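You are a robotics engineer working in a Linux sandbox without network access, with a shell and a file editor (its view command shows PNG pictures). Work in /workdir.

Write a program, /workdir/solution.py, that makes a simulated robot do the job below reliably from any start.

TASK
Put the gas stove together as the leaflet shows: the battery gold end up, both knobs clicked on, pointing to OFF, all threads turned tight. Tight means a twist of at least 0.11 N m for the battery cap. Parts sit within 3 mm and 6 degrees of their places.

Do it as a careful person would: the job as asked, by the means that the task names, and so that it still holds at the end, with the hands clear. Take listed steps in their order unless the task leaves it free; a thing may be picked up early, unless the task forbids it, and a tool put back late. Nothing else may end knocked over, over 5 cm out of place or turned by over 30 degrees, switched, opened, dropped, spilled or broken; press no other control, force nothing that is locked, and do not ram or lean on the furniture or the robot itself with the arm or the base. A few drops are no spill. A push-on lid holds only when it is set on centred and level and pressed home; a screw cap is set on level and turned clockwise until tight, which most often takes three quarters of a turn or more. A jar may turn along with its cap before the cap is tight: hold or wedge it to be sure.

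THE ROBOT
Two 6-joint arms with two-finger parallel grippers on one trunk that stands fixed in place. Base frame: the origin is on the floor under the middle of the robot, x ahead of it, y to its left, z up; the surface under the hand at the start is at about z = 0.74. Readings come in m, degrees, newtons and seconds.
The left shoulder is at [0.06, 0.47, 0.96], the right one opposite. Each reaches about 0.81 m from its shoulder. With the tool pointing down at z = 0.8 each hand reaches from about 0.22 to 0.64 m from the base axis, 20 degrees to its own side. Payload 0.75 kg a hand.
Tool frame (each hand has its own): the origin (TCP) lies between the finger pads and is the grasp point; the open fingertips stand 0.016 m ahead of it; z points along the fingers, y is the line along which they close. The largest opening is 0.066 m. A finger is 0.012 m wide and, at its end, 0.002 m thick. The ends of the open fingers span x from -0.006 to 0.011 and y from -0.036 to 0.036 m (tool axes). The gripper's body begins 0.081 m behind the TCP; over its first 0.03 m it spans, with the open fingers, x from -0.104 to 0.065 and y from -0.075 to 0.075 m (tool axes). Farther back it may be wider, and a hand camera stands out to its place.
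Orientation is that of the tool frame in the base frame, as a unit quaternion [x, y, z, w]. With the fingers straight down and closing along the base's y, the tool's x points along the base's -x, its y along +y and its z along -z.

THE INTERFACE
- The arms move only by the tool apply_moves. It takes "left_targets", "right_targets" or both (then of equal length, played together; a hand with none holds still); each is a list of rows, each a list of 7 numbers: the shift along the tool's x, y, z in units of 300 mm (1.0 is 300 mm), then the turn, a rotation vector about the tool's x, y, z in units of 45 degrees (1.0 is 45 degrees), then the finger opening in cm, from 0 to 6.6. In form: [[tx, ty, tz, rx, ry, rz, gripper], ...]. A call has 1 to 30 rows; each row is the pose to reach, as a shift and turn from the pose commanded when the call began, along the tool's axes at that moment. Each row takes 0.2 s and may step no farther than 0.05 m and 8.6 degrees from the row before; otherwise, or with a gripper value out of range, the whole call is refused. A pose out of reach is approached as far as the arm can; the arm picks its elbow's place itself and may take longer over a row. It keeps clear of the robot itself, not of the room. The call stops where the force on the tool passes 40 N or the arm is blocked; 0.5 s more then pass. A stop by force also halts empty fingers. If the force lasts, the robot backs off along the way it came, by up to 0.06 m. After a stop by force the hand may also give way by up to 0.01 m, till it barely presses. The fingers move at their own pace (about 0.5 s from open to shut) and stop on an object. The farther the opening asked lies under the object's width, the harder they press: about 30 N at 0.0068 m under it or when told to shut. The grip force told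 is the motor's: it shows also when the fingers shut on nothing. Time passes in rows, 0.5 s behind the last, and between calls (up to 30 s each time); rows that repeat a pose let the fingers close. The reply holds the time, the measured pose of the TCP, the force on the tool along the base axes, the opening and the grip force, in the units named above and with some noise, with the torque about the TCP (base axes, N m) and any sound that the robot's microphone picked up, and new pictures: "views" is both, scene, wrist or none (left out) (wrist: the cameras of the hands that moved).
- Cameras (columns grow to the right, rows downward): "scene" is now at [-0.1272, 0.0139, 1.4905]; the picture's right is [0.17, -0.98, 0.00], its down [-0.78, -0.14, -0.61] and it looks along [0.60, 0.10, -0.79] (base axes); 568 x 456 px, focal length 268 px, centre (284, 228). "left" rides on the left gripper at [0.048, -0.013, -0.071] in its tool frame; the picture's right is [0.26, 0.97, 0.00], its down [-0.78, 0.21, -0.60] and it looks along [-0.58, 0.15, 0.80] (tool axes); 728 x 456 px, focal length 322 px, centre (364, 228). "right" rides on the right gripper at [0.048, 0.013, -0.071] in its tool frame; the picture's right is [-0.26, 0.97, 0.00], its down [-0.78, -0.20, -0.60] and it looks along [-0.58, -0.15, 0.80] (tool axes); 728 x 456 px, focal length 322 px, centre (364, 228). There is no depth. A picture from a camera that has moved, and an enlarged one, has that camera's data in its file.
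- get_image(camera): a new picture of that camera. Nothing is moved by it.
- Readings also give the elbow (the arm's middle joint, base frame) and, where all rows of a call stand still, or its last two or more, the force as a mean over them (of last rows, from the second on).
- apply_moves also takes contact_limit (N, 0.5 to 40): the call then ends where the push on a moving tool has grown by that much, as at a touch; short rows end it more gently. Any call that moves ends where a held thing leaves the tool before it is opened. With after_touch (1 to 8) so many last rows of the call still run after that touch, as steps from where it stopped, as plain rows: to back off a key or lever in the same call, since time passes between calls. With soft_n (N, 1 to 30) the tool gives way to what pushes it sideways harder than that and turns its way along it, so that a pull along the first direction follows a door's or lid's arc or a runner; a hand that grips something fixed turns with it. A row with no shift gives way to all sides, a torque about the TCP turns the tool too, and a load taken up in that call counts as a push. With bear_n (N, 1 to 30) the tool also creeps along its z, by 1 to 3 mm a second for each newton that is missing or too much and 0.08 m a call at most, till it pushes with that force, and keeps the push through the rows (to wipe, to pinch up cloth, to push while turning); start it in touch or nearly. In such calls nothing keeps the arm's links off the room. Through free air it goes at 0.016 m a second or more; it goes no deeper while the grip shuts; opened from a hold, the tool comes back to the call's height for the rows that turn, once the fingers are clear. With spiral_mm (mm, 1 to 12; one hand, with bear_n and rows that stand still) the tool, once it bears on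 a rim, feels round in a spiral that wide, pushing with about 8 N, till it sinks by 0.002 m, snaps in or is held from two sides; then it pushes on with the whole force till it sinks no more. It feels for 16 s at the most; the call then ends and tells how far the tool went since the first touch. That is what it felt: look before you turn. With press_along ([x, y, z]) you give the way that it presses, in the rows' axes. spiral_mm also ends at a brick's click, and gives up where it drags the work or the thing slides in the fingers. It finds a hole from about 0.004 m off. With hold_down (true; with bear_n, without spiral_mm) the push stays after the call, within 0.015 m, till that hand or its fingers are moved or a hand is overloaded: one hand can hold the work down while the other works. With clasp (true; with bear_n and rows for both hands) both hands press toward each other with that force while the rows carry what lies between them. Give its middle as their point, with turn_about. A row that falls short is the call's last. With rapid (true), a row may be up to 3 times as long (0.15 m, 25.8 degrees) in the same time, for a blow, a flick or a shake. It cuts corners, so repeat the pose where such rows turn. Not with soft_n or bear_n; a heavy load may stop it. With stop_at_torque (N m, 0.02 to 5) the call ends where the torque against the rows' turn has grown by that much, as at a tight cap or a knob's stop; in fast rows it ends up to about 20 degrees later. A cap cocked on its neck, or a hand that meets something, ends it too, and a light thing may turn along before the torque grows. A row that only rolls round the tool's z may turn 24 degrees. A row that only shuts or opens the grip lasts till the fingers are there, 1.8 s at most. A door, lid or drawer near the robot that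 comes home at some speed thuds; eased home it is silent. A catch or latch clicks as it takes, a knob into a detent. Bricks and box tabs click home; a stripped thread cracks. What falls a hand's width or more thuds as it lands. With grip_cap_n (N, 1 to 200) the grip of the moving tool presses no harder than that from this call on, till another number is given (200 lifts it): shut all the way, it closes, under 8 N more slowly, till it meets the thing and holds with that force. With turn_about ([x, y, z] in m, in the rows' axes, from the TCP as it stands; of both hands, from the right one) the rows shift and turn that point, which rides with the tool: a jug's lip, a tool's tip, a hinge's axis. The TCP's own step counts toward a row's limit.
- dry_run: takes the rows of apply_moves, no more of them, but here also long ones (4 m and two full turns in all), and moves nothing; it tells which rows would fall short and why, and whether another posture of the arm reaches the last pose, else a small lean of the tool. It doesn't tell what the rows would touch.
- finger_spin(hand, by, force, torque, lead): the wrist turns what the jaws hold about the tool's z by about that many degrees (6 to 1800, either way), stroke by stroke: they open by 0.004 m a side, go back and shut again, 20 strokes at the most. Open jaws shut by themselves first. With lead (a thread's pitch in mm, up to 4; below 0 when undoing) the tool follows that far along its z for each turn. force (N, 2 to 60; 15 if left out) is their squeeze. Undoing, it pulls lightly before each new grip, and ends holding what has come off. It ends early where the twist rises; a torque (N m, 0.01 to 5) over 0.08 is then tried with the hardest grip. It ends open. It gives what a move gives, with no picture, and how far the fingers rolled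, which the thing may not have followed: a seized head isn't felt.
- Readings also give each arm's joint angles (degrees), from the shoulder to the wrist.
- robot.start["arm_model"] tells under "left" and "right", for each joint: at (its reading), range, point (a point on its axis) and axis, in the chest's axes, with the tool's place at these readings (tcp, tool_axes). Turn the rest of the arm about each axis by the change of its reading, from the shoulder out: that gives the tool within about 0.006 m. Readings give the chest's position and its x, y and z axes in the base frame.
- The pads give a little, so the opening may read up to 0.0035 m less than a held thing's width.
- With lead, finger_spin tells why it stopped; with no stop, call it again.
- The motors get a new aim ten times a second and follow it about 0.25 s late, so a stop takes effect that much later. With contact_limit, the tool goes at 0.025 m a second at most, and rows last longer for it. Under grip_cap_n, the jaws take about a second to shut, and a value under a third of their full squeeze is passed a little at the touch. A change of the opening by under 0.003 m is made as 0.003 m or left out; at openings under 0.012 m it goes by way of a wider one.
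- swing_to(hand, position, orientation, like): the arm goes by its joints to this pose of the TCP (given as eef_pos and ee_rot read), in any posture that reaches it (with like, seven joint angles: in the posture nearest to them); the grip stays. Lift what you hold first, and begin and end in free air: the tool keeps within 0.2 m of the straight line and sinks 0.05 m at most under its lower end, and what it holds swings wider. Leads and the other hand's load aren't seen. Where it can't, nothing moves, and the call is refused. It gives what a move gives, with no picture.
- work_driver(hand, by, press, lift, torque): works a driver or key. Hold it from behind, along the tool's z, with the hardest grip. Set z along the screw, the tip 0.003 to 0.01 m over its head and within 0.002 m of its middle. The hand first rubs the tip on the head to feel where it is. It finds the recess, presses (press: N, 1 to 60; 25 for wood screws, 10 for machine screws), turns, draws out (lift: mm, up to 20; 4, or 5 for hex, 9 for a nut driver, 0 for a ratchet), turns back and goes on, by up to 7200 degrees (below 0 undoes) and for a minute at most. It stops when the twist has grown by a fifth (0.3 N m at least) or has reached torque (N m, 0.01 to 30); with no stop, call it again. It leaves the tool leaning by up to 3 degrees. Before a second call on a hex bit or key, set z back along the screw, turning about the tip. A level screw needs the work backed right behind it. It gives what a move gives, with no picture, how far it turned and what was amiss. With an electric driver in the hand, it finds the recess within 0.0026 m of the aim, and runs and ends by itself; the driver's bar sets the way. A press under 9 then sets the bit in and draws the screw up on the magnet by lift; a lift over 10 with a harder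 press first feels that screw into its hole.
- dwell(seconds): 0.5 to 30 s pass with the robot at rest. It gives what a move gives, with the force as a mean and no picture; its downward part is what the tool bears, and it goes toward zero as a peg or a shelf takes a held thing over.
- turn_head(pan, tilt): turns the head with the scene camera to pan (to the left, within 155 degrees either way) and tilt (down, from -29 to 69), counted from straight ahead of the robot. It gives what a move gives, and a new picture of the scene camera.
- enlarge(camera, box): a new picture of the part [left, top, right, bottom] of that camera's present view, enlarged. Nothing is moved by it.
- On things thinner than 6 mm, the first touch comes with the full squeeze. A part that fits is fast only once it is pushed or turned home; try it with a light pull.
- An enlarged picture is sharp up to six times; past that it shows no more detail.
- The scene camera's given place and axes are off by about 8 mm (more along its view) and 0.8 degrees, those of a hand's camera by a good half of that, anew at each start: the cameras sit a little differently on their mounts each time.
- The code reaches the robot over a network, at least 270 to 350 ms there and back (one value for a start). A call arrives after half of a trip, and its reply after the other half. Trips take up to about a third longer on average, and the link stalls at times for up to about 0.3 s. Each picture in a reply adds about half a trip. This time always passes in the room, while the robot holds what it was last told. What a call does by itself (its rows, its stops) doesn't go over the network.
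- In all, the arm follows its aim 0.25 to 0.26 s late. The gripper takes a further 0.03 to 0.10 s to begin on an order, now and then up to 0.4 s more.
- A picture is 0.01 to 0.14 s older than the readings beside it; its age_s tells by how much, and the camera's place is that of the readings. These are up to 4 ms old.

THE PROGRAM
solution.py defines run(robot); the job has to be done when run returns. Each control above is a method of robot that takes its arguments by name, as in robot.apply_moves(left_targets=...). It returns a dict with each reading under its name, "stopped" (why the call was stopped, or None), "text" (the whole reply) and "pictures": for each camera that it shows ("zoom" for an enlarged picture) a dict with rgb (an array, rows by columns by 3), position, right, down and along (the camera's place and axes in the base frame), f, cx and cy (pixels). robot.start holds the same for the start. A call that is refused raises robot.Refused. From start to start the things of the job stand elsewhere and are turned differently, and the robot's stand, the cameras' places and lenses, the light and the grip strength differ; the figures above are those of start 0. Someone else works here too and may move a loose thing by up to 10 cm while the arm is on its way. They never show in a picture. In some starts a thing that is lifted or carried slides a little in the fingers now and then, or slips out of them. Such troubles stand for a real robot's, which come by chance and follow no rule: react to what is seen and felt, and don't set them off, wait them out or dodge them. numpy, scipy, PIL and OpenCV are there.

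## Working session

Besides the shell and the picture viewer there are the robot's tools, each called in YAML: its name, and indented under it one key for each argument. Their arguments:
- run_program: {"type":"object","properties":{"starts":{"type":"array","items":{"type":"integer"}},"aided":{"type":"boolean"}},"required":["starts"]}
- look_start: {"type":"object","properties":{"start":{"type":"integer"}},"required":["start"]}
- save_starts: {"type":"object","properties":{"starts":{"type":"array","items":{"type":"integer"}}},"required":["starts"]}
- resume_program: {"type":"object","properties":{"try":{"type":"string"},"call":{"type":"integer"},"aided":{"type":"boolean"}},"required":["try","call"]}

Start 0 reads:
t: 0.0
left_eef_pos: [0.348, 0.2316, 1.0588]
left_ee_rot: [0.001, 1.0, 0.006, -0.008]
left_wrist_force: [0.1, 0.4, -1.1]
left_wrist_torque: [-0.02, 0.01, -0.02]
left_width: 0.066
left_grip_force: 0.1
left_joint angles: [39.6, 3.6, 0.0, 86.0, 0.1, 91.7, 39.4]
left_elbow: [0.12, 0.4199, 1.2558]
right_eef_pos: [0.3348, -0.1097, 1.0308]
right_ee_rot: [-0.003, 1.0, -0.009, -0.007]
right_wrist_force: [-0.5, -0.1, 1.0]
right_wrist_torque: [0.03, 0.04, -0.02]
right_width: 0.066
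right_grip_force: 0.0
right_joint angles: [52.7, 19.8, 0.0, 68.5, 0.1, 92.9, 52.3]
right_elbow: [0.156, -0.345, 1.2221]
chest position: [0.0001, 0.0001, 0.9599]
chest axes: [[1.0, 0.0, 0.0], [0.0, 1.0, 0.0], [0.0, 0.0, 1.0]]
head pan, tilt: [9.9, 52.5]
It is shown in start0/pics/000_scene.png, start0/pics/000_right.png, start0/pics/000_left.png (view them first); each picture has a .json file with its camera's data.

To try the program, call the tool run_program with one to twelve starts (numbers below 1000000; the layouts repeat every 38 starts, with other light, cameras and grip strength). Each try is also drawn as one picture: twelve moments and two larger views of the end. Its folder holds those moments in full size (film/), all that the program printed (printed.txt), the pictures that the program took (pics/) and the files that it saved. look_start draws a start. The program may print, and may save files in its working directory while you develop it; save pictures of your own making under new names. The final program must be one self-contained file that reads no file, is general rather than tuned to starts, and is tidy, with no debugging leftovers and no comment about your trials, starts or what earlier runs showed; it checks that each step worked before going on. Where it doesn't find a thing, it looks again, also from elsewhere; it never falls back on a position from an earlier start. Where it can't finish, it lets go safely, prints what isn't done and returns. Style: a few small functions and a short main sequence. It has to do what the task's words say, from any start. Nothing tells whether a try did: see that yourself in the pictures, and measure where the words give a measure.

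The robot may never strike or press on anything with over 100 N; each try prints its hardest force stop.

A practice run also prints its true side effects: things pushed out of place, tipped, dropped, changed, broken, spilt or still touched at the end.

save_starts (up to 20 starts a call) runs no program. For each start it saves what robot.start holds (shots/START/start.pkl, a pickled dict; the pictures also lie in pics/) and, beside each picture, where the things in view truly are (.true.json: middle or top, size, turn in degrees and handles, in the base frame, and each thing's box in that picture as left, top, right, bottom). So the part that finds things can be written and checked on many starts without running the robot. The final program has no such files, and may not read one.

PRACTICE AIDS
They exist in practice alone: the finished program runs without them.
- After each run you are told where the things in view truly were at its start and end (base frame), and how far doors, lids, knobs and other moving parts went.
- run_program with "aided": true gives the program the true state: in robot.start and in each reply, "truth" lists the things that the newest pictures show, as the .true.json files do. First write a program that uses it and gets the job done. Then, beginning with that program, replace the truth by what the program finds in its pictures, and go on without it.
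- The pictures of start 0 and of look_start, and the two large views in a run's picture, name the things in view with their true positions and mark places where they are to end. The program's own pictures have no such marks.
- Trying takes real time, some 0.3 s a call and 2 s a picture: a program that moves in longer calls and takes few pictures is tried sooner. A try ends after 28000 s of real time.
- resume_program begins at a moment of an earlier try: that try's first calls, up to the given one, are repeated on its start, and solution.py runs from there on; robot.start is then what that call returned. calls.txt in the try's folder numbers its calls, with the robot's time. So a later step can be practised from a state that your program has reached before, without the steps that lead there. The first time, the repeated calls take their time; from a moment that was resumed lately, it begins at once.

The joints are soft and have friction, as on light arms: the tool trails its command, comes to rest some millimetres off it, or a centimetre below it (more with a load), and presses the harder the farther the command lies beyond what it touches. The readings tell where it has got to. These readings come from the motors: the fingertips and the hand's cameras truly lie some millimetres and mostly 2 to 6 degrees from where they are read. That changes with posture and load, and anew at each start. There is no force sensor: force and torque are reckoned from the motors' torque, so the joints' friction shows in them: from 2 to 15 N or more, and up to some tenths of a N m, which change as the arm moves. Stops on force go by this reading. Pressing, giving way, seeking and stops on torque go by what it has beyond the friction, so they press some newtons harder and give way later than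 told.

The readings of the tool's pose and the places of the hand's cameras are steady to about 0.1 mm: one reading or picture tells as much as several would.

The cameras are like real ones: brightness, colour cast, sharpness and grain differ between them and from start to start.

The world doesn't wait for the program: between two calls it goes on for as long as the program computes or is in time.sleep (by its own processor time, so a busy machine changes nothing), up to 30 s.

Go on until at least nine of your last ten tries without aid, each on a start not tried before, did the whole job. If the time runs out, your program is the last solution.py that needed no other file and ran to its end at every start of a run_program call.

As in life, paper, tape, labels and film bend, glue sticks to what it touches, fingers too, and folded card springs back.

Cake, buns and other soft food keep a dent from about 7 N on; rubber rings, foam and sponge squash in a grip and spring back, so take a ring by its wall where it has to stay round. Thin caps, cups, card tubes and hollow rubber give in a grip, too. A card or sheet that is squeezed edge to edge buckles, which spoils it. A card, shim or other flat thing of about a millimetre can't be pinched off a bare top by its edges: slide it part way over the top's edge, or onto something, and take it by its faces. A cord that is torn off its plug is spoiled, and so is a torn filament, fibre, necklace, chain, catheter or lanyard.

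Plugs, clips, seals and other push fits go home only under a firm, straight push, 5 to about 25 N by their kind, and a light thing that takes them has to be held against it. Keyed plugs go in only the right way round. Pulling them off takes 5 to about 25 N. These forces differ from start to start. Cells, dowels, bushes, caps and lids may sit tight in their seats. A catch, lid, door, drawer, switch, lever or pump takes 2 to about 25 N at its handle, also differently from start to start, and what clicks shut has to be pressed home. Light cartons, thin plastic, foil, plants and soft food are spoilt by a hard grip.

```bash
cd /workdir; ls -laR . | head -50; cat start0/pics/*.json; nproc; free -g; python3 -c "import cv2, scipy, numpy; print(cv2.__version__, scipy.__version__, numpy.__version__)"
```

```text
.:
total 16
drwxr-xr-x  4 agent agent 4096 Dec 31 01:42 .
drwxr-xr-x 22 root  root  4096 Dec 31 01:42 ..
drwxr-xr-x  2 agent agent 4096 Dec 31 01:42 pics
drwxr-xr-x  3 agent agent 4096 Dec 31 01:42 start0

./pics:
total 8
drwxr-xr-x 2 agent agent 4096 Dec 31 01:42 .
drwxr-xr-x 4 agent agent 4096 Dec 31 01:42 ..

./start0:
total 12
drwxr-xr-x 3 agent agent 4096 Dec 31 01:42 .
drwxr-xr-x 4 agent agent 4096 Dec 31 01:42 ..
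drwxr-xr-x 2 agent agent 4096 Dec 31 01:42 pics

./start0/pics:
total 1376
drwxr-xr-x 2 agent agent   4096 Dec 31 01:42 .
drwxr-xr-x 3 agent agent   4096 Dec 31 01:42 ..
-rw-r--r-- 1 agent agent    196 Jan  1  1970 000_left.json
-rw-r--r-- 1 agent agent 491939 Jan  1  1970 000_left.png
-rw-r--r-- 1 agent agent    200 Jan  1  1970 000_right.json
-rw-r--r-- 1 agent agent 490004 Jan  1  1970 000_right.png
-rw-r--r-- 1 agent agent    197 Jan  1  1970 000_scene.json
-rw-r--r-- 1 agent agent 400610 Jan  1  1970 000_scene.png
{"position": [0.3011, 0.2187, 1.1298], "right": [-0.2545, 0.967, 0.015], "down": [0.7852, 0.1975, 0.5869], "along": [0.5645, 0.1611, -0.8096], "f": 322.2, "cx": 364.0, "cy": 228.0, "age_s": 0.101}{"position": [0.2879, -0.0952, 1.102], "right": [0.2493, 0.9682, -0.0207], "down": [0.7849, -0.1895, 0.5901], "along": [0.5674, -0.1634, -0.8071], "f": 322.2, "cx": 364.0, "cy": 228.0, "age_s": 0.105}{"position": [-0.1272, 0.0139, 1.4905], "right": [0.1726, -0.985, 0.0], "down": [-0.7817, -0.1369, -0.6084], "along": [0.5993, 0.105, -0.7936], "f": 267.6, "cx": 284.0, "cy": 228.0, "age_s": 0.114}2
               total        used        free      shared  buff/cache   available
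Mem:               3           0           3           0           0           3
Swap:              0           0           0
4.12.0 1.16.1 2.3.5
```

View /workdir/start0/pics/000_scene.png

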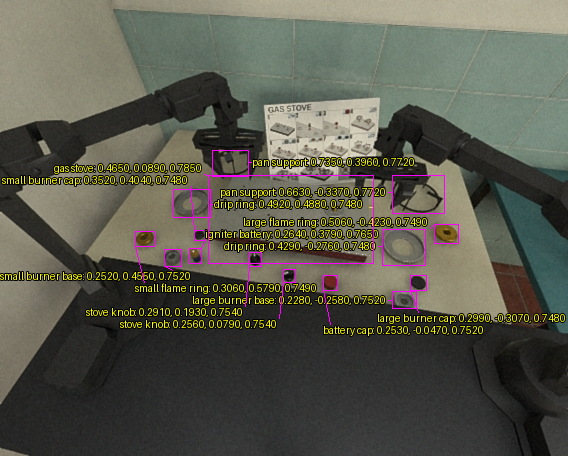

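View /workdir/start0/pics/000_right.png

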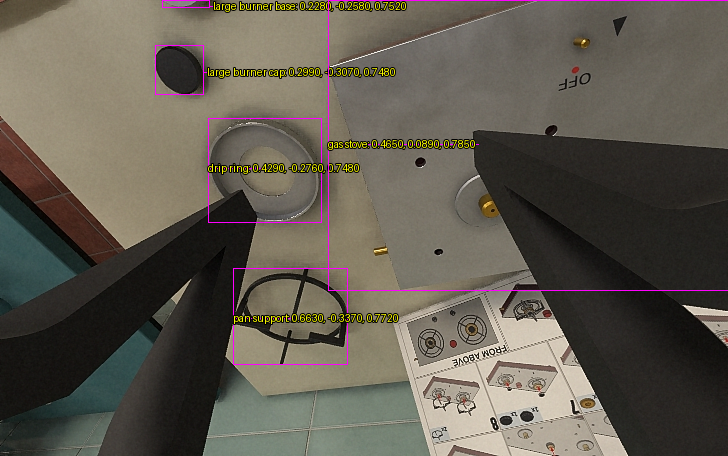

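View /workdir/start0/pics/000_left.png

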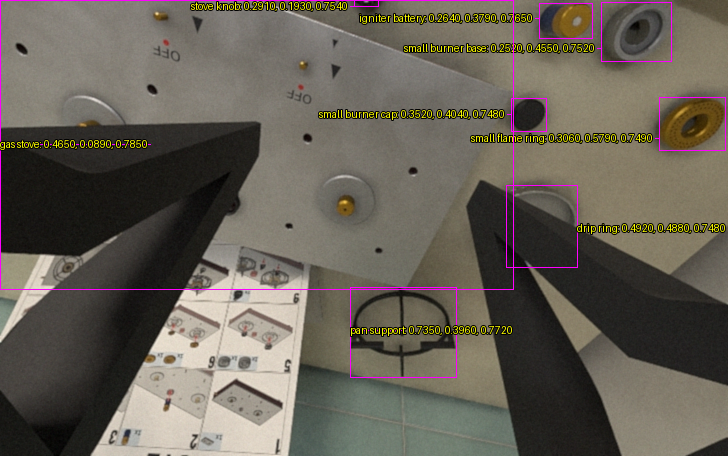

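save_starts:
  starts: [0,1,2,3,4,5,6,7,8,9,10,11,12,13,14,15,16,17,18,19]

```text
shots/0: start.pkl, pics/000_scene.true.json, pics/000_right.true.json, pics/000_left.true.json
shots/1: start.pkl, pics/000_scene.true.json, pics/000_right.true.json, pics/000_left.true.json
shots/2: start.pkl, pics/000_scene.true.json, pics/000_right.true.json, pics/000_left.true.json
shots/3: start.pkl, pics/000_scene.true.json, pics/000_right.true.json, pics/000_left.true.json
shots/4: start.pkl, pics/000_scene.true.json, pics/000_right.true.json, pics/000_left.true.json
shots/5: start.pkl, pics/000_scene.true.json, pics/000_right.true.json, pics/000_left.true.json
shots/6: start.pkl, pics/000_scene.true.json, pics/000_right.true.json, pics/000_left.true.json
shots/7: start.pkl, pics/000_scene.true.json, pics/000_right.true.json, pics/000_left.true.json
shots/8: start.pkl, pics/000_scene.true.json, pics/000_right.true.json, pics/000_left.true.json
shots/9: start.pkl, pics/000_scene.true.json, pics/000_right.true.json, pics/000_left.true.json
shots/10: start.pkl, pics/000_scene.true.json, pics/000_right.true.json, pics/000_left.true.json
shots/11: start.pkl, pics/000_scene.true.json, pics/000_right.true.json, pics/000_left.true.json
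shots/12: start.pkl, pics/000_scene.true.json, pics/000_right.true.json, pics/000_left.true.json
shots/13: start.pkl, pics/000_scene.true.json, pics/000_right.true.json, pics/000_left.true.json
shots/14: start.pkl, pics/000_scene.true.json, pics/000_right.true.json, pics/000_left.true.json
shots/15: start.pkl, pics/000_scene.true.json, pics/000_right.true.json, pics/000_left.true.json
shots/16: start.pkl, pics/000_scene.true.json, pics/000_right.true.json, pics/000_left.true.json
shots/17: start.pkl, pics/000_scene.true.json, pics/000_right.true.json, pics/000_left.true.json
shots/18: start.pkl, pics/000_scene.true.json, pics/000_right.true.json, pics/000_left.true.json
shots/19: start.pkl, pics/000_scene.true.json, pics/000_right.true.json, pics/000_left.true.json
```

```bash
cd /workdir; ls -R shots | head -40; cat shots/0/pics/*scene.true.json; python3 -c "
import pickle
d=pickle.load(open('shots/0/start.pkl','rb'))
for k,v in d.items():
    if k!='pictures': print(k, repr(v))
"
```

```text
shots:
0
1
10
11
12
13
14
15
16
17
18
19
2
3
4
5
6
7
8
9

shots/0:
pics
start.pkl

shots/0/pics:
000_left.json
000_left.png
000_left.true.json
000_right.json
000_right.png
000_right.true.json
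000_scene.json
000_scene.png
000_scene.true.json

shots/1:
pics
start.pkl
{"time_s": 0.0, "things": [{"name": "drip ring", "centre": [0.429, -0.276, 0.748], "size": [0.132, 0.132, 0.016], "yaw": 104.0, "tilt": 0, "foot_top_z": [0.74, 0.756], "box": [382, 229, 425, 265]}, {"name": "large burner base", "centre": [0.228, -0.258, 0.752], "size": [0.058, 0.055, 0.024], "yaw": 91.0, "tilt": 0, "foot_top_z": [0.74, 0.764], "box": [392, 291, 416, 308]}, {"name": "large flame ring", "centre": [0.506, -0.423, 0.749], "size": [0.072, 0.068, 0.018], "yaw": -97.0, "tilt": 0, "foot_top_z": [0.74, 0.757], "box": [434, 224, 458, 243]}, {"name": "large burner cap", "centre": [0.299, -0.307, 0.748], "size": [0.044, 0.044, 0.016], "yaw": 85.0, "tilt": 0, "foot_top_z": [0.74, 0.756], "box": [410, 275, 426, 290]}, {"name": "pan support", "centre": [0.663, -0.337, 0.772], "size": [0.169, 0.169, 0.064], "yaw": -168.0, "tilt": 0, "foot_top_z": [0.74, 0.804], "box": [392, 175, 444, 213]}, {"name": "drip ring", "centre": [0.492, 0.488, 0.748], "size": [0.132, 0.132, 0.016], "yaw": -159.0, "tilt": 0, "foot_top_z": [0.74, 0.756], "box": [173, 189, 210, 217]}, {"name": "small burner base", "centre": [0.252, 0.455, 0.752], "size": [0.047, 0.045, 0.024], "yaw": 163.0, "tilt": 0, "foot_top_z": [0.74, 0.764], "box": [164, 249, 181, 266]}, {"name": "small flame ring", "centre": [0.306, 0.579, 0.749], "size": [0.056, 0.053, 0.018], "yaw": -170.0, "tilt": 0, "foot_top_z": [0.74, 0.757], "box": [135, 231, 154, 246]}, {"name": "small burner cap", "centre": [0.352, 0.404, 0.748], "size": [0.035, 0.035, 0.016], "yaw": -57.0, "tilt": 0, "foot_top_z": [0.74, 0.756], "box": [194, 230, 205, 240]}, {"name": "pan support", "centre": [0.735, 0.396, 0.772], "size": [0.169, 0.169, 0.064], "yaw": -114.0, "tilt": 0, "foot_top_z":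 [0.74, 0.804], "box": [212, 150, 248, 176]}, {"name": "igniter battery", "centre": [0.264, 0.379, 0.765], "size": [0.026, 0.026, 0.05], "yaw": 71.0, "tilt": 0, "foot_top_z": [0.74, 0.79], "box": [189, 248, 201, 263]}, {"name": "stove knob", "centre": [0.291, 0.193, 0.754], "size": [0.036, 0.034, 0.028], "yaw": -68.0, "tilt": 0, "foot_top_z": [0.74, 0.768], "box": [249, 252, 261, 266]}, {"name": "stove knob", "centre": [0.256, 0.079, 0.754], "size": [0.036, 0.034, 0.028], "yaw": 26.0, "tilt": 0, "foot_top_z": [0.74, 0.768], "box": [283, 269, 295, 282]}, {"name": "battery cap", "centre": [0.253, -0.047, 0.752], "size": [0.041, 0.041, 0.024], "yaw": 34.0, "tilt": 0, "foot_top_z": [0.74, 0.764], "box": [323, 275, 337, 290]}, {"name": "gas stove", "centre": [0.465, 0.089, 0.785], "size": [0.522, 0.27, 0.09], "yaw": -90.0, "tilt": 0, "foot_top_z": [0.74, 0.83], "box": [208, 175, 373, 263]}]}stopped None
text 't: 0.0\nleft_eef_pos: [0.348, 0.2316, 1.0588]\nleft_ee_rot: [0.001, 1.0, 0.006, -0.008]\nleft_wrist_force: [0.1, 0.4, -1.1]\nleft_wrist_torque: [-0.02, 0.01, -0.02]\nleft_width: 0.066\nleft_grip_force: 0.1\nleft_joint angles: [39.6, 3.6, 0.0, 86.0, 0.1, 91.7, 39.4]\nleft_elbow: [0.12, 0.4199, 1.2558]\nright_eef_pos: [0.3348, -0.1097, 1.0308]\nright_ee_rot: [-0.003, 1.0, -0.009, -0.007]\nright_wrist_force: [-0.5, -0.1, 1.0]\nright_wrist_torque: [0.03, 0.04, -0.02]\nright_width: 0.066\nright_grip_force: 0.0\nright_joint angles: [52.7, 19.8, 0.0, 68.5, 0.1, 92.9, 52.3]\nright_elbow: [0.156, -0.345, 1.2221]\nchest position: [0.0001, 0.0001, 0.9599]\nchest axes: [[1.0, 0.0, 0.0], [0.0, 1.0, 0.0], [0.0, 0.0, 1.0]]\nhead pan, tilt: [9.9, 52.5]'
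t 0.0
left_eef_pos [0.348, 0.2316, 1.0588]
left_ee_rot [0.001, 1.0, 0.006, -0.008]
left_wrist_force [0.1, 0.4, -1.1]
left_wrist_torque [-0.02, 0.01, -0.02]
left_width 0.066
left_grip_force 0.1
left_joint angles [39.6, 3.6, 0.0, 86.0, 0.1, 91.7, 39.4]
left_elbow [0.12, 0.4199, 1.2558]
right_eef_pos [0.3348, -0.1097, 1.0308]
right_ee_rot [-0.003, 1.0, -0.009, -0.007]
right_wrist_force [-0.5, -0.1, 1.0]
right_wrist_torque [0.03, 0.04, -0.02]
right_width 0.066
right_grip_force 0.0
right_joint angles [52.7, 19.8, 0.0, 68.5, 0.1, 92.9, 52.3]
right_elbow [0.156, -0.345, 1.2221]
chest position [0.0001, 0.0001, 0.9599]
chest axes [[1.0, 0.0, 0.0], [0.0, 1.0, 0.0], [0.0, 0.0, 1.0]]
head pan, tilt [9.9, 52.5]
arm_model {'left': {'at': [39.57, 3.55, 0.0, 85.96, 0.1, 91.69, 39.4], 'range': [[-175.0, 175.0], [-104.0, 70.0], [0.0, 0.0], [2.0, 178.0], [-175.0, 175.0], [-105.0, 126.0], [-175.0, 175.0]], 'point': [[0.06, 0.47, -0.048], [0.06, 0.47, 0.0], [0.06, 0.47, 0.0], [0.1201, 0.4203, 0.2957], [0.2743, 0.2929, 0.2974], [0.3514, 0.2292, 0.2983], [0.3496, 0.2304, 0.1936]], 'axis': [[0.0, 0.0, -1.0], [0.6371, 0.7708, 0.0], [0.0, 0.0, 0.0], [0.6371, 0.7708, 0.0], [-0.7708, 0.6371, -0.0086], [0.6371, 0.7708, -0.0017], [0.0172, -0.012, 0.9998]], 'slides': [False, False, False, False, False, False, False], 'tcp': [0.348, 0.2316, 0.0986], 'tool_axes': [[-0.9999, 0.0022, 0.0164], [0.0024, 0.9999, 0.0119], [-0.0164, 0.012, -0.9998]]}, 'right': {'at': [52.67, 19.83, 0.0, 68.54, 0.08, 92.94, 52.27], 'range': [[-175.0, 175.0], [-104.0, 70.0], [0.0, 0.0], [2.0, 178.0], [-175.0, 175.0], [-105.0, 126.0], [-175.0, 175.0]], 'point': [[0.06, -0.47, -0.0481], [0.06, -0.47, 0.0], [0.06, -0.47, 0.0], [0.1557, -0.3445, 0.262], [0.2769, -0.1856, 0.2677], [0.3376, -0.1061, 0.2705], [0.336, -0.1079, 0.1658]],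 'axis': [[0.0, 0.0, 1.0], [-0.7951, 0.6065, 0.0], [0.0, 0.0, 0.0], [-0.7951, 0.6065, 0.0], [0.6062, 0.7948, 0.0284], [-0.7951, 0.6064, 0.0013], [-0.0149, -0.0174, -0.9997]], 'slides': [False, False, False, False, False, False, False], 'tcp': [0.3346, -0.1096, 0.0709], 'tool_axes': [[-0.9999, -0.0061, 0.0143], [-0.0063, 0.9998, -0.0173], [-0.0141, -0.0174, -0.9997]]}}
```

save_starts:
  starts: [20,21,22,23,24,25,26,27,28,29,30,31,32,33,34,35,36,37]

```text
shots/20: start.pkl, pics/000_scene.true.json, pics/000_right.true.json, pics/000_left.true.json
shots/21: start.pkl, pics/000_scene.true.json, pics/000_right.true.json, pics/000_left.true.json
shots/22: start.pkl, pics/000_scene.true.json, pics/000_right.true.json, pics/000_left.true.json
shots/23: start.pkl, pics/000_scene.true.json, pics/000_right.true.json, pics/000_left.true.json
shots/24: start.pkl, pics/000_scene.true.json, pics/000_right.true.json, pics/000_left.true.json
shots/25: start.pkl, pics/000_scene.true.json, pics/000_right.true.json, pics/000_left.true.json
shots/26: start.pkl, pics/000_scene.true.json, pics/000_right.true.json, pics/000_left.true.json
shots/27: start.pkl, pics/000_scene.true.json, pics/000_right.true.json, pics/000_left.true.json
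shots/28: start.pkl, pics/000_scene.true.json, pics/000_right.true.json, pics/000_left.true.json
shots/29: start.pkl, pics/000_scene.true.json, pics/000_right.true.json, pics/000_left.true.json
shots/30: start.pkl, pics/000_scene.true.json, pics/000_right.true.json, pics/000_left.true.json
shots/31: start.pkl, pics/000_scene.true.json, pics/000_right.true.json, pics/000_left.true.json
shots/32: start.pkl, pics/000_scene.true.json, pics/000_right.true.json, pics/000_left.true.json
shots/33: start.pkl, pics/000_scene.true.json, pics/000_right.true.json, pics/000_left.true.json
shots/34: start.pkl, pics/000_scene.true.json, pics/000_right.true.json, pics/000_left.true.json
shots/35: start.pkl, pics/000_scene.true.json, pics/000_right.true.json, pics/000_left.true.json
shots/36: start.pkl, pics/000_scene.true.json, pics/000_right.true.json, pics/000_left.true.json
shots/37: start.pkl, pics/000_scene.true.json, pics/000_right.true.json, pics/000_left.true.json
```

```bash
cd /workdir; python3 -c "
import cv2, numpy as np
for g in range(2):
    ims=[cv2.imread(f'shots/{i}/pics/000_scene.png') for i in range(g*9,g*9+9)]
    ims=[cv2.resize(im[60:400,50:520],None,fx=1.4,fy=1.4,interpolation=cv2.INTER_CUBIC) for im in ims]
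    cv2.imwrite(f'pics/m{g}.png',np.vstack([np.hstack(ims[r*3:r*3+3]) for r in range(3)]))
"
```

```text
(no output)
```

View /workdir/pics/m0.png

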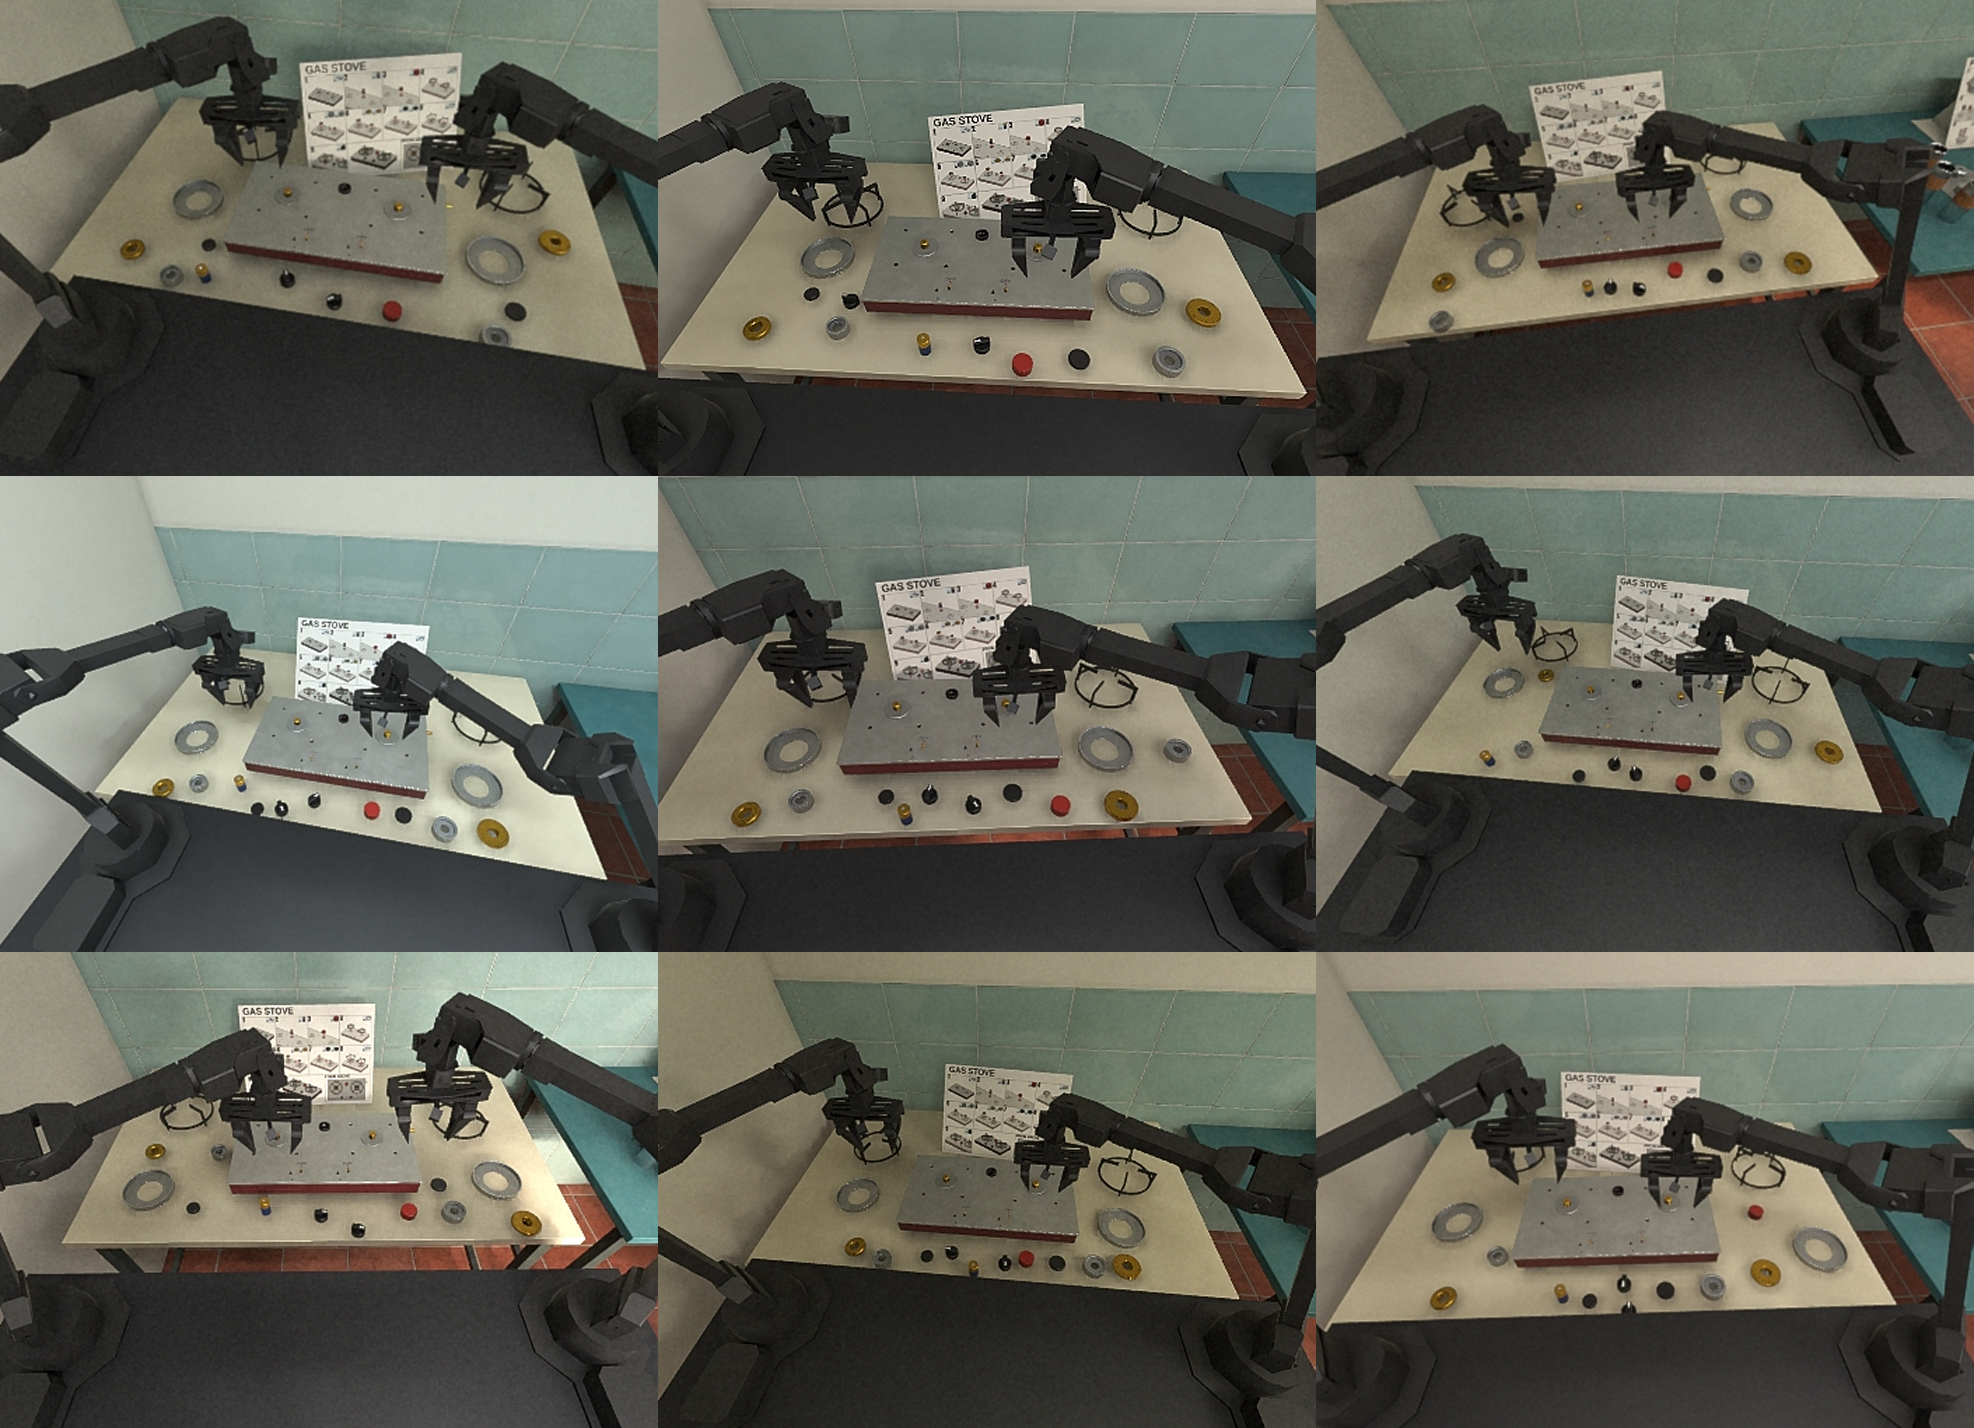

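```bash
cd /workdir; python3 -c "
import json, numpy as np, collections
D=collections.defaultdict(list)
for i in range(38):
    th={}
    for c in ['scene','left','right']:
        for t in json.load(open(f'shots/{i}/pics/000_{c}.true.json'))['things']:
            th[(t['name'],tuple(t['centre']))]=t
    s=[t for t in th.values() if t['name']=='gas stove'][0]
    print(i,len(th),s['centre'],s['yaw'],s['size'], [k for k in s if k not in ('name','centre','yaw','size','tilt','foot_top_z','box')])
    for t in th.values(): D[t['name']].append(t['centre']+t['size']+[t['tilt']])
for k,v in D.items():
    v=np.array(v); print(k,len(v),'min',v.min(0),'max',v.max(0))
import matplotlib
" 
```

```text
0 15 [0.465, 0.089, 0.785] -90.0 [0.522, 0.27, 0.09] []
1 15 [0.515, 0.039, 0.785] -90.0 [0.522, 0.27, 0.09] []
2 15 [0.515, -0.061, 0.785] -90.0 [0.522, 0.27, 0.09] []
3 16 [0.465, 0.089, 0.785] -90.0 [0.522, 0.27, 0.09] []
4 15 [0.515, 0.039, 0.785] -90.0 [0.522, 0.27, 0.09] []
5 16 [0.465, 0.089, 0.785] -90.0 [0.522, 0.27, 0.09] []
6 15 [0.565, -0.011, 0.785] -90.0 [0.522, 0.27, 0.09] []
7 15 [0.465, 0.039, 0.785] -90.0 [0.522, 0.27, 0.09] []
8 15 [0.465, 0.039, 0.785] -90.0 [0.522, 0.27, 0.09] []
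9 15 [0.565, -0.011, 0.785] -90.0 [0.522, 0.27, 0.09] []
10 15 [0.465, -0.011, 0.785] -90.0 [0.522, 0.27, 0.09] []
11 16 [0.465, 0.039, 0.785] -90.0 [0.522, 0.27, 0.09] []
12 15 [0.515, -0.011, 0.785] -90.0 [0.522, 0.27, 0.09] []
13 15 [0.515, -0.011, 0.785] -90.0 [0.522, 0.27, 0.09] []
14 15 [0.515, -0.061, 0.785] -90.0 [0.522, 0.27, 0.09] []
15 15 [0.565, 0.039, 0.785] -90.0 [0.522, 0.27, 0.09] []
16 15 [0.515, -0.011, 0.785] -90.0 [0.522, 0.27, 0.09] []
17 15 [0.565, -0.011, 0.785] -90.0 [0.522, 0.27, 0.09] []
18 15 [0.465, -0.011, 0.785] -90.0 [0.522, 0.27, 0.09] []
19 16 [0.465, 0.039, 0.785] -90.0 [0.522, 0.27, 0.09] []
20 15 [0.465, 0.139, 0.785] -90.0 [0.522, 0.27, 0.09] []
21 15 [0.465, 0.089, 0.785] -90.0 [0.522, 0.27, 0.09] []
22 15 [0.515, 0.039, 0.785] -90.0 [0.522, 0.27, 0.09] []
23 15 [0.515, -0.061, 0.785] -90.0 [0.522, 0.27, 0.09] []
24 15 [0.465, 0.039, 0.785] -90.0 [0.522, 0.27, 0.09] []
25 15 [0.515, -0.061, 0.785] -90.0 [0.522, 0.27, 0.09] []
26 15 [0.465, 0.089, 0.785] -90.0 [0.522, 0.27, 0.09] []
27 15 [0.515, -0.011, 0.785] -90.0 [0.522, 0.27, 0.09] []
28 15 [0.515, -0.011, 0.785] -90.0 [0.522, 0.27, 0.09] []
29 15 [0.515, 0.089, 0.785] -90.0 [0.522, 0.27, 0.09] []
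30 16 [0.515, -0.061, 0.785] -90.0 [0.522, 0.27, 0.09] []
31 15 [0.465, 0.089, 0.785] -90.0 [0.522, 0.27, 0.09] []
32 15 [0.515, -0.061, 0.785] -90.0 [0.522, 0.27, 0.09] []
33 15 [0.465, 0.089, 0.785] -90.0 [0.522, 0.27, 0.09] []
34 15 [0.465, -0.011, 0.785] -90.0 [0.522, 0.27, 0.09] []
35 15 [0.515, -0.061, 0.785] -90.0 [0.522, 0.27, 0.09] []
36 15 [0.515, -0.061, 0.785] -90.0 [0.522, 0.27, 0.09] []
37 15 [0.515, 0.089, 0.785] -90.0 [0.522, 0.27, 0.09] []
drip ring 76 min [ 0.351 -0.53   0.748  0.132  0.132  0.016  0.   ] max [0.562 0.624 0.748 0.132 0.132 0.016 0.   ]
large burner base 38 min [ 0.228 -0.587  0.752  0.058  0.055  0.024  0.   ] max [ 0.542 -0.177  0.752  0.058  0.055  0.024  0.   ]
large flame ring 38 min [ 0.232 -0.557  0.749  0.072  0.068  0.018  0.   ] max [ 0.515 -0.187  0.749  0.072  0.068  0.018  0.   ]
large burner cap 38 min [ 0.241 -0.436  0.748  0.044  0.044  0.016  0.   ] max [ 0.468 -0.058  0.748  0.044  0.044  0.016  0.   ]
pan support 76 min [ 0.603 -0.555  0.772  0.169  0.169  0.064  0.   ] max [0.796 0.567 0.772 0.169 0.169 0.064 0.   ]
small burner base 38 min [0.244 0.174 0.752 0.047 0.045 0.024 0.   ] max [0.608 0.62  0.752 0.047 0.045 0.024 0.   ]
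small flame ring 38 min [0.241 0.117 0.749 0.056 0.053 0.018 0.   ] max [0.624 0.638 0.749 0.056 0.053 0.018 0.   ]
small burner cap 38 min [ 0.226 -0.181  0.748  0.035  0.035  0.016  0.   ] max [0.591 0.514 0.748 0.035 0.035 0.016 0.   ]
igniter battery 38 min [ 0.23  -0.129  0.765  0.026  0.026  0.05   0.   ] max [0.548 0.501 0.765 0.026 0.026 0.05  0.   ]
stove knob 76 min [ 0.218 -0.385  0.754  0.036  0.034  0.028  0.   ] max [0.508 0.345 0.754 0.036 0.034 0.028 0.   ]
battery cap 38 min [ 0.23  -0.34   0.752  0.041  0.041  0.024  0.   ] max [0.497 0.157 0.752 0.041 0.041 0.024 0.   ]
gas stove 38 min [ 0.465 -0.061  0.785  0.522  0.27   0.09   0.   ] max [0.565 0.139 0.785 0.522 0.27  0.09  0.   ]
stove leaflet 5 min [ 0.734 -0.152  0.873  0.42   0.193  0.265  0.   ] max [0.804 0.082 0.873 0.42  0.193 0.265 0.   ]Traceback (most recent call last):
  File "<string>", line 14, in <module>
    import matplotlib
ModuleNotFoundError: No module named 'matplotlib'
```

```bash
cd /workdir; cat > solution.py <<'EOF'
import numpy as np, cv2
def run(robot):
    # move the hands apart, look at the leaflet
    r=robot.apply_moves(left_targets=[[0.02*i/3,0.1*i,0,0,0,0,6.6] for i in range(1,8)], right_targets=[[0.02*i/3,-0.1*i,0,0,0,0,6.6] for i in range(1,8)])
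    print(r['text'])
    r=robot.enlarge(camera='scene',box=[255,90,395,190])
    r=robot.enlarge(camera='scene',box=[262,98,332,148])
    r=robot.enlarge(camera='scene',box=[318,95,388,145])
    r=robot.enlarge(camera='scene',box=[262,135,332,185])
    r=robot.enlarge(camera='scene',box=[318,135,388,185])
    r=robot.enlarge(camera='scene',box=[200,165,380,275])
    r=robot.enlarge(camera='scene',box=[120,140,260,280])
    r=robot.enlarge(camera='scene',box=[360,160,480,320])
    print(r['text'])
    print({k:(v if k!='rgb' else v.shape) for k,v in r['pictures']['zoom'].items()})
EOF
```

```text
(no output)
```

run_program:
  starts: [0]
  aided: true

```text
start 0: the program ran to its end; ended at 6 s after 9 calls; force stops 0; side effects: none; picture: runs/003_start0/film.png
truly, at the start (base frame, m): drip ring middle [0.429, -0.276, 0.748], turned 104.0 degrees; large burner base middle [0.228, -0.258, 0.752], turned 91.0 degrees; large flame ring middle [0.506, -0.423, 0.749], turned -97.0 degrees; large burner cap middle [0.299, -0.307, 0.748], turned 85.0 degrees; pan support middle [0.663, -0.337, 0.772], turned -168.0 degrees; drip ring middle [0.492, 0.488, 0.748], turned -159.0 degrees; small burner base middle [0.252, 0.455, 0.752], turned 163.0 degrees; small flame ring middle [0.306, 0.579, 0.749], turned -170.0 degrees; small burner cap middle [0.352, 0.404, 0.748], turned -57.0 degrees; pan support middle [0.735, 0.396, 0.772], turned -114.0 degrees; igniter battery middle [0.264, 0.379, 0.765], turned 71.0 degrees; stove knob middle [0.291, 0.193, 0.754], turned -68.0 degrees; stove knob middle [0.256, 0.079, 0.754], turned 26.0 degrees; battery cap middle [0.253, -0.047, 0.752], turned 34.0 degrees; gas stove middle [0.465, 0.089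, 0.785], turned -90.0 degrees
truly, at the end (base frame, m): drip ring middle [0.429, -0.276, 0.748], turned 104.0 degrees; large burner base middle [0.228, -0.258, 0.752], turned 91.0 degrees; large flame ring middle [0.506, -0.423, 0.749], turned -97.0 degrees; large burner cap middle [0.299, -0.307, 0.748], turned 85.0 degrees; pan support middle [0.663, -0.337, 0.772], turned -168.0 degrees; drip ring middle [0.492, 0.488, 0.748], turned -159.0 degrees; small burner base middle [0.252, 0.455, 0.752], turned 163.0 degrees; small flame ring middle [0.306, 0.579, 0.749], turned -170.0 degrees; small burner cap middle [0.352, 0.404, 0.748], turned -57.0 degrees; pan support middle [0.735, 0.396, 0.772], turned -114.0 degrees; igniter battery middle [0.264, 0.379, 0.765], turned 71.0 degrees; stove knob middle [0.291, 0.193, 0.754], turned -68.0 degrees; stove knob middle [0.256, 0.079, 0.754], turned 26.0 degrees; battery cap middle [0.253, -0.047, 0.752], turned 34.0 degrees
t: 2.1
left_eef_pos: [0.3352, 0.4421, 1.0589]
left_ee_rot: [0.0, 1.0, 0.002, -0.01]
left_wrist_force: [4.4, -0.4, 1.7]
left_wrist_torque: [0.03, -0.07, 0.05]
left_width: 0.066
left_grip_force: 0.1
left_joint angles: [5.8, -14.8, 0.0, 106.1, 0.0, 89.9, 5.8]
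left_elbow: [0.0411, 0.472, 1.2652]
right_eef_pos: [0.3239, -0.3154, 1.0342]
right_ee_rot: [-0.002, 1.0, -0.004, -0.009]
right_wrist_force: [3.9, 2.7, 2.3]
right_wrist_torque: [0.02, 0.04, -0.05]
right_width: 0.066
right_grip_force: 0.0
right_joint angles: [30.3, -9.1, 0.0, 105.1, 0.1, 85.1, 30.0]
right_elbow: [0.07, -0.464, 1.266]
left joints allow a turn about the tool's z of: [180.0, -170.0]
right joints allow a turn about the tool's z of: [140.0, -200.0]
chest position: [0.0001, 0.0001, 0.9599]
chest axes: [[1.0, 0.0, 0.0], [0.0, 1.0, 0.0], [0.0, 0.0, 1.0]]
head pan, tilt: [9.9, 52.5]
2.85 times; it has an f, cx and cy of its own
{'position': array([-0.1272,  0.0139,  1.4905]), 'right': array([ 0.1726, -0.985 ,  0.    ]), 'down': array([-0.7817, -0.1369, -0.6084]), 'along': array([ 0.5993,  0.105 , -0.7936]), 'f': 762.8, 'cx': -103.6, 'cy': 193.8, 'age_s': 0.121, 'rgb': (456, 568, 3)}
```

```bash
cd /workdir; ls -R runs/003_start0; cat runs/003_start0/calls.txt; python3 -c "
import cv2, numpy as np,glob
fs=sorted(glob.glob('runs/003_start0/pics/*zoom*.png'))
print(fs)
ims=[cv2.imread(f) for f in fs]
print([i.shape for i in ims])
def fit(im): 
    o=np.zeros((456,568,3),np.uint8); o[:im.shape[0],:im.shape[1]]=im[:456,:568]; return o
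ims=[fit(i) for i in ims]
cv2.imwrite('pics/leaf.png',cv2.resize(np.vstack([np.hstack(ims[1:3]),np.hstack(ims[3:5])]),None,fx=1.6,fy=1.6,interpolation=cv2.INTER_CUBIC))
cv2.imwrite('pics/parts.png',cv2.resize(np.vstack([np.hstack([ims[0],ims[5]]),np.hstack(ims[6:8])]),None,fx=1.5,fy=1.5,interpolation=cv2.INTER_CUBIC))
"
```

```text
runs/003_start0:
calls.txt
film
film.png
pics
printed.txt
solution.py

runs/003_start0/film:
00_0s.png
01_0s.png
02_0s.png
03_5s.png
04_5s.png
05_5s.png
06_5s.png
07_5s.png
08_5s.png
09_6s.png
10_6s.png
11_6s.png

runs/003_start0/pics:
000_left.json
000_left.png
000_right.json
000_right.png
000_scene.json
000_scene.png
002_zoom.json
002_zoom.png
003_zoom.json
003_zoom.png
004_zoom.json
004_zoom.png
005_zoom.json
005_zoom.png
006_zoom.json
006_zoom.png
007_zoom.json
007_zoom.png
008_zoom.json
008_zoom.png
010_zoom.json
010_zoom.png
1 2.1 s apply_moves
2 2.4 s enlarge
3 2.8 s enlarge
4 3.3 s enlarge
5 3.7 s enlarge
6 4.2 s enlarge
7 4.6 s enlarge
8 5.0 s enlarge
9 5.5 s enlarge
['runs/003_start0/pics/002_zoom.png', 'runs/003_start0/pics/003_zoom.png', 'runs/003_start0/pics/004_zoom.png', 'runs/003_start0/pics/005_zoom.png', 'runs/003_start0/pics/006_zoom.png', 'runs/003_start0/pics/007_zoom.png', 'runs/003_start0/pics/008_zoom.png', 'runs/003_start0/pics/010_zoom.png']
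[(456, 568, 3), (456, 568, 3), (456, 568, 3), (456, 568, 3), (456, 568, 3), (456, 568, 3), (456, 568, 3), (456, 568, 3)]
```

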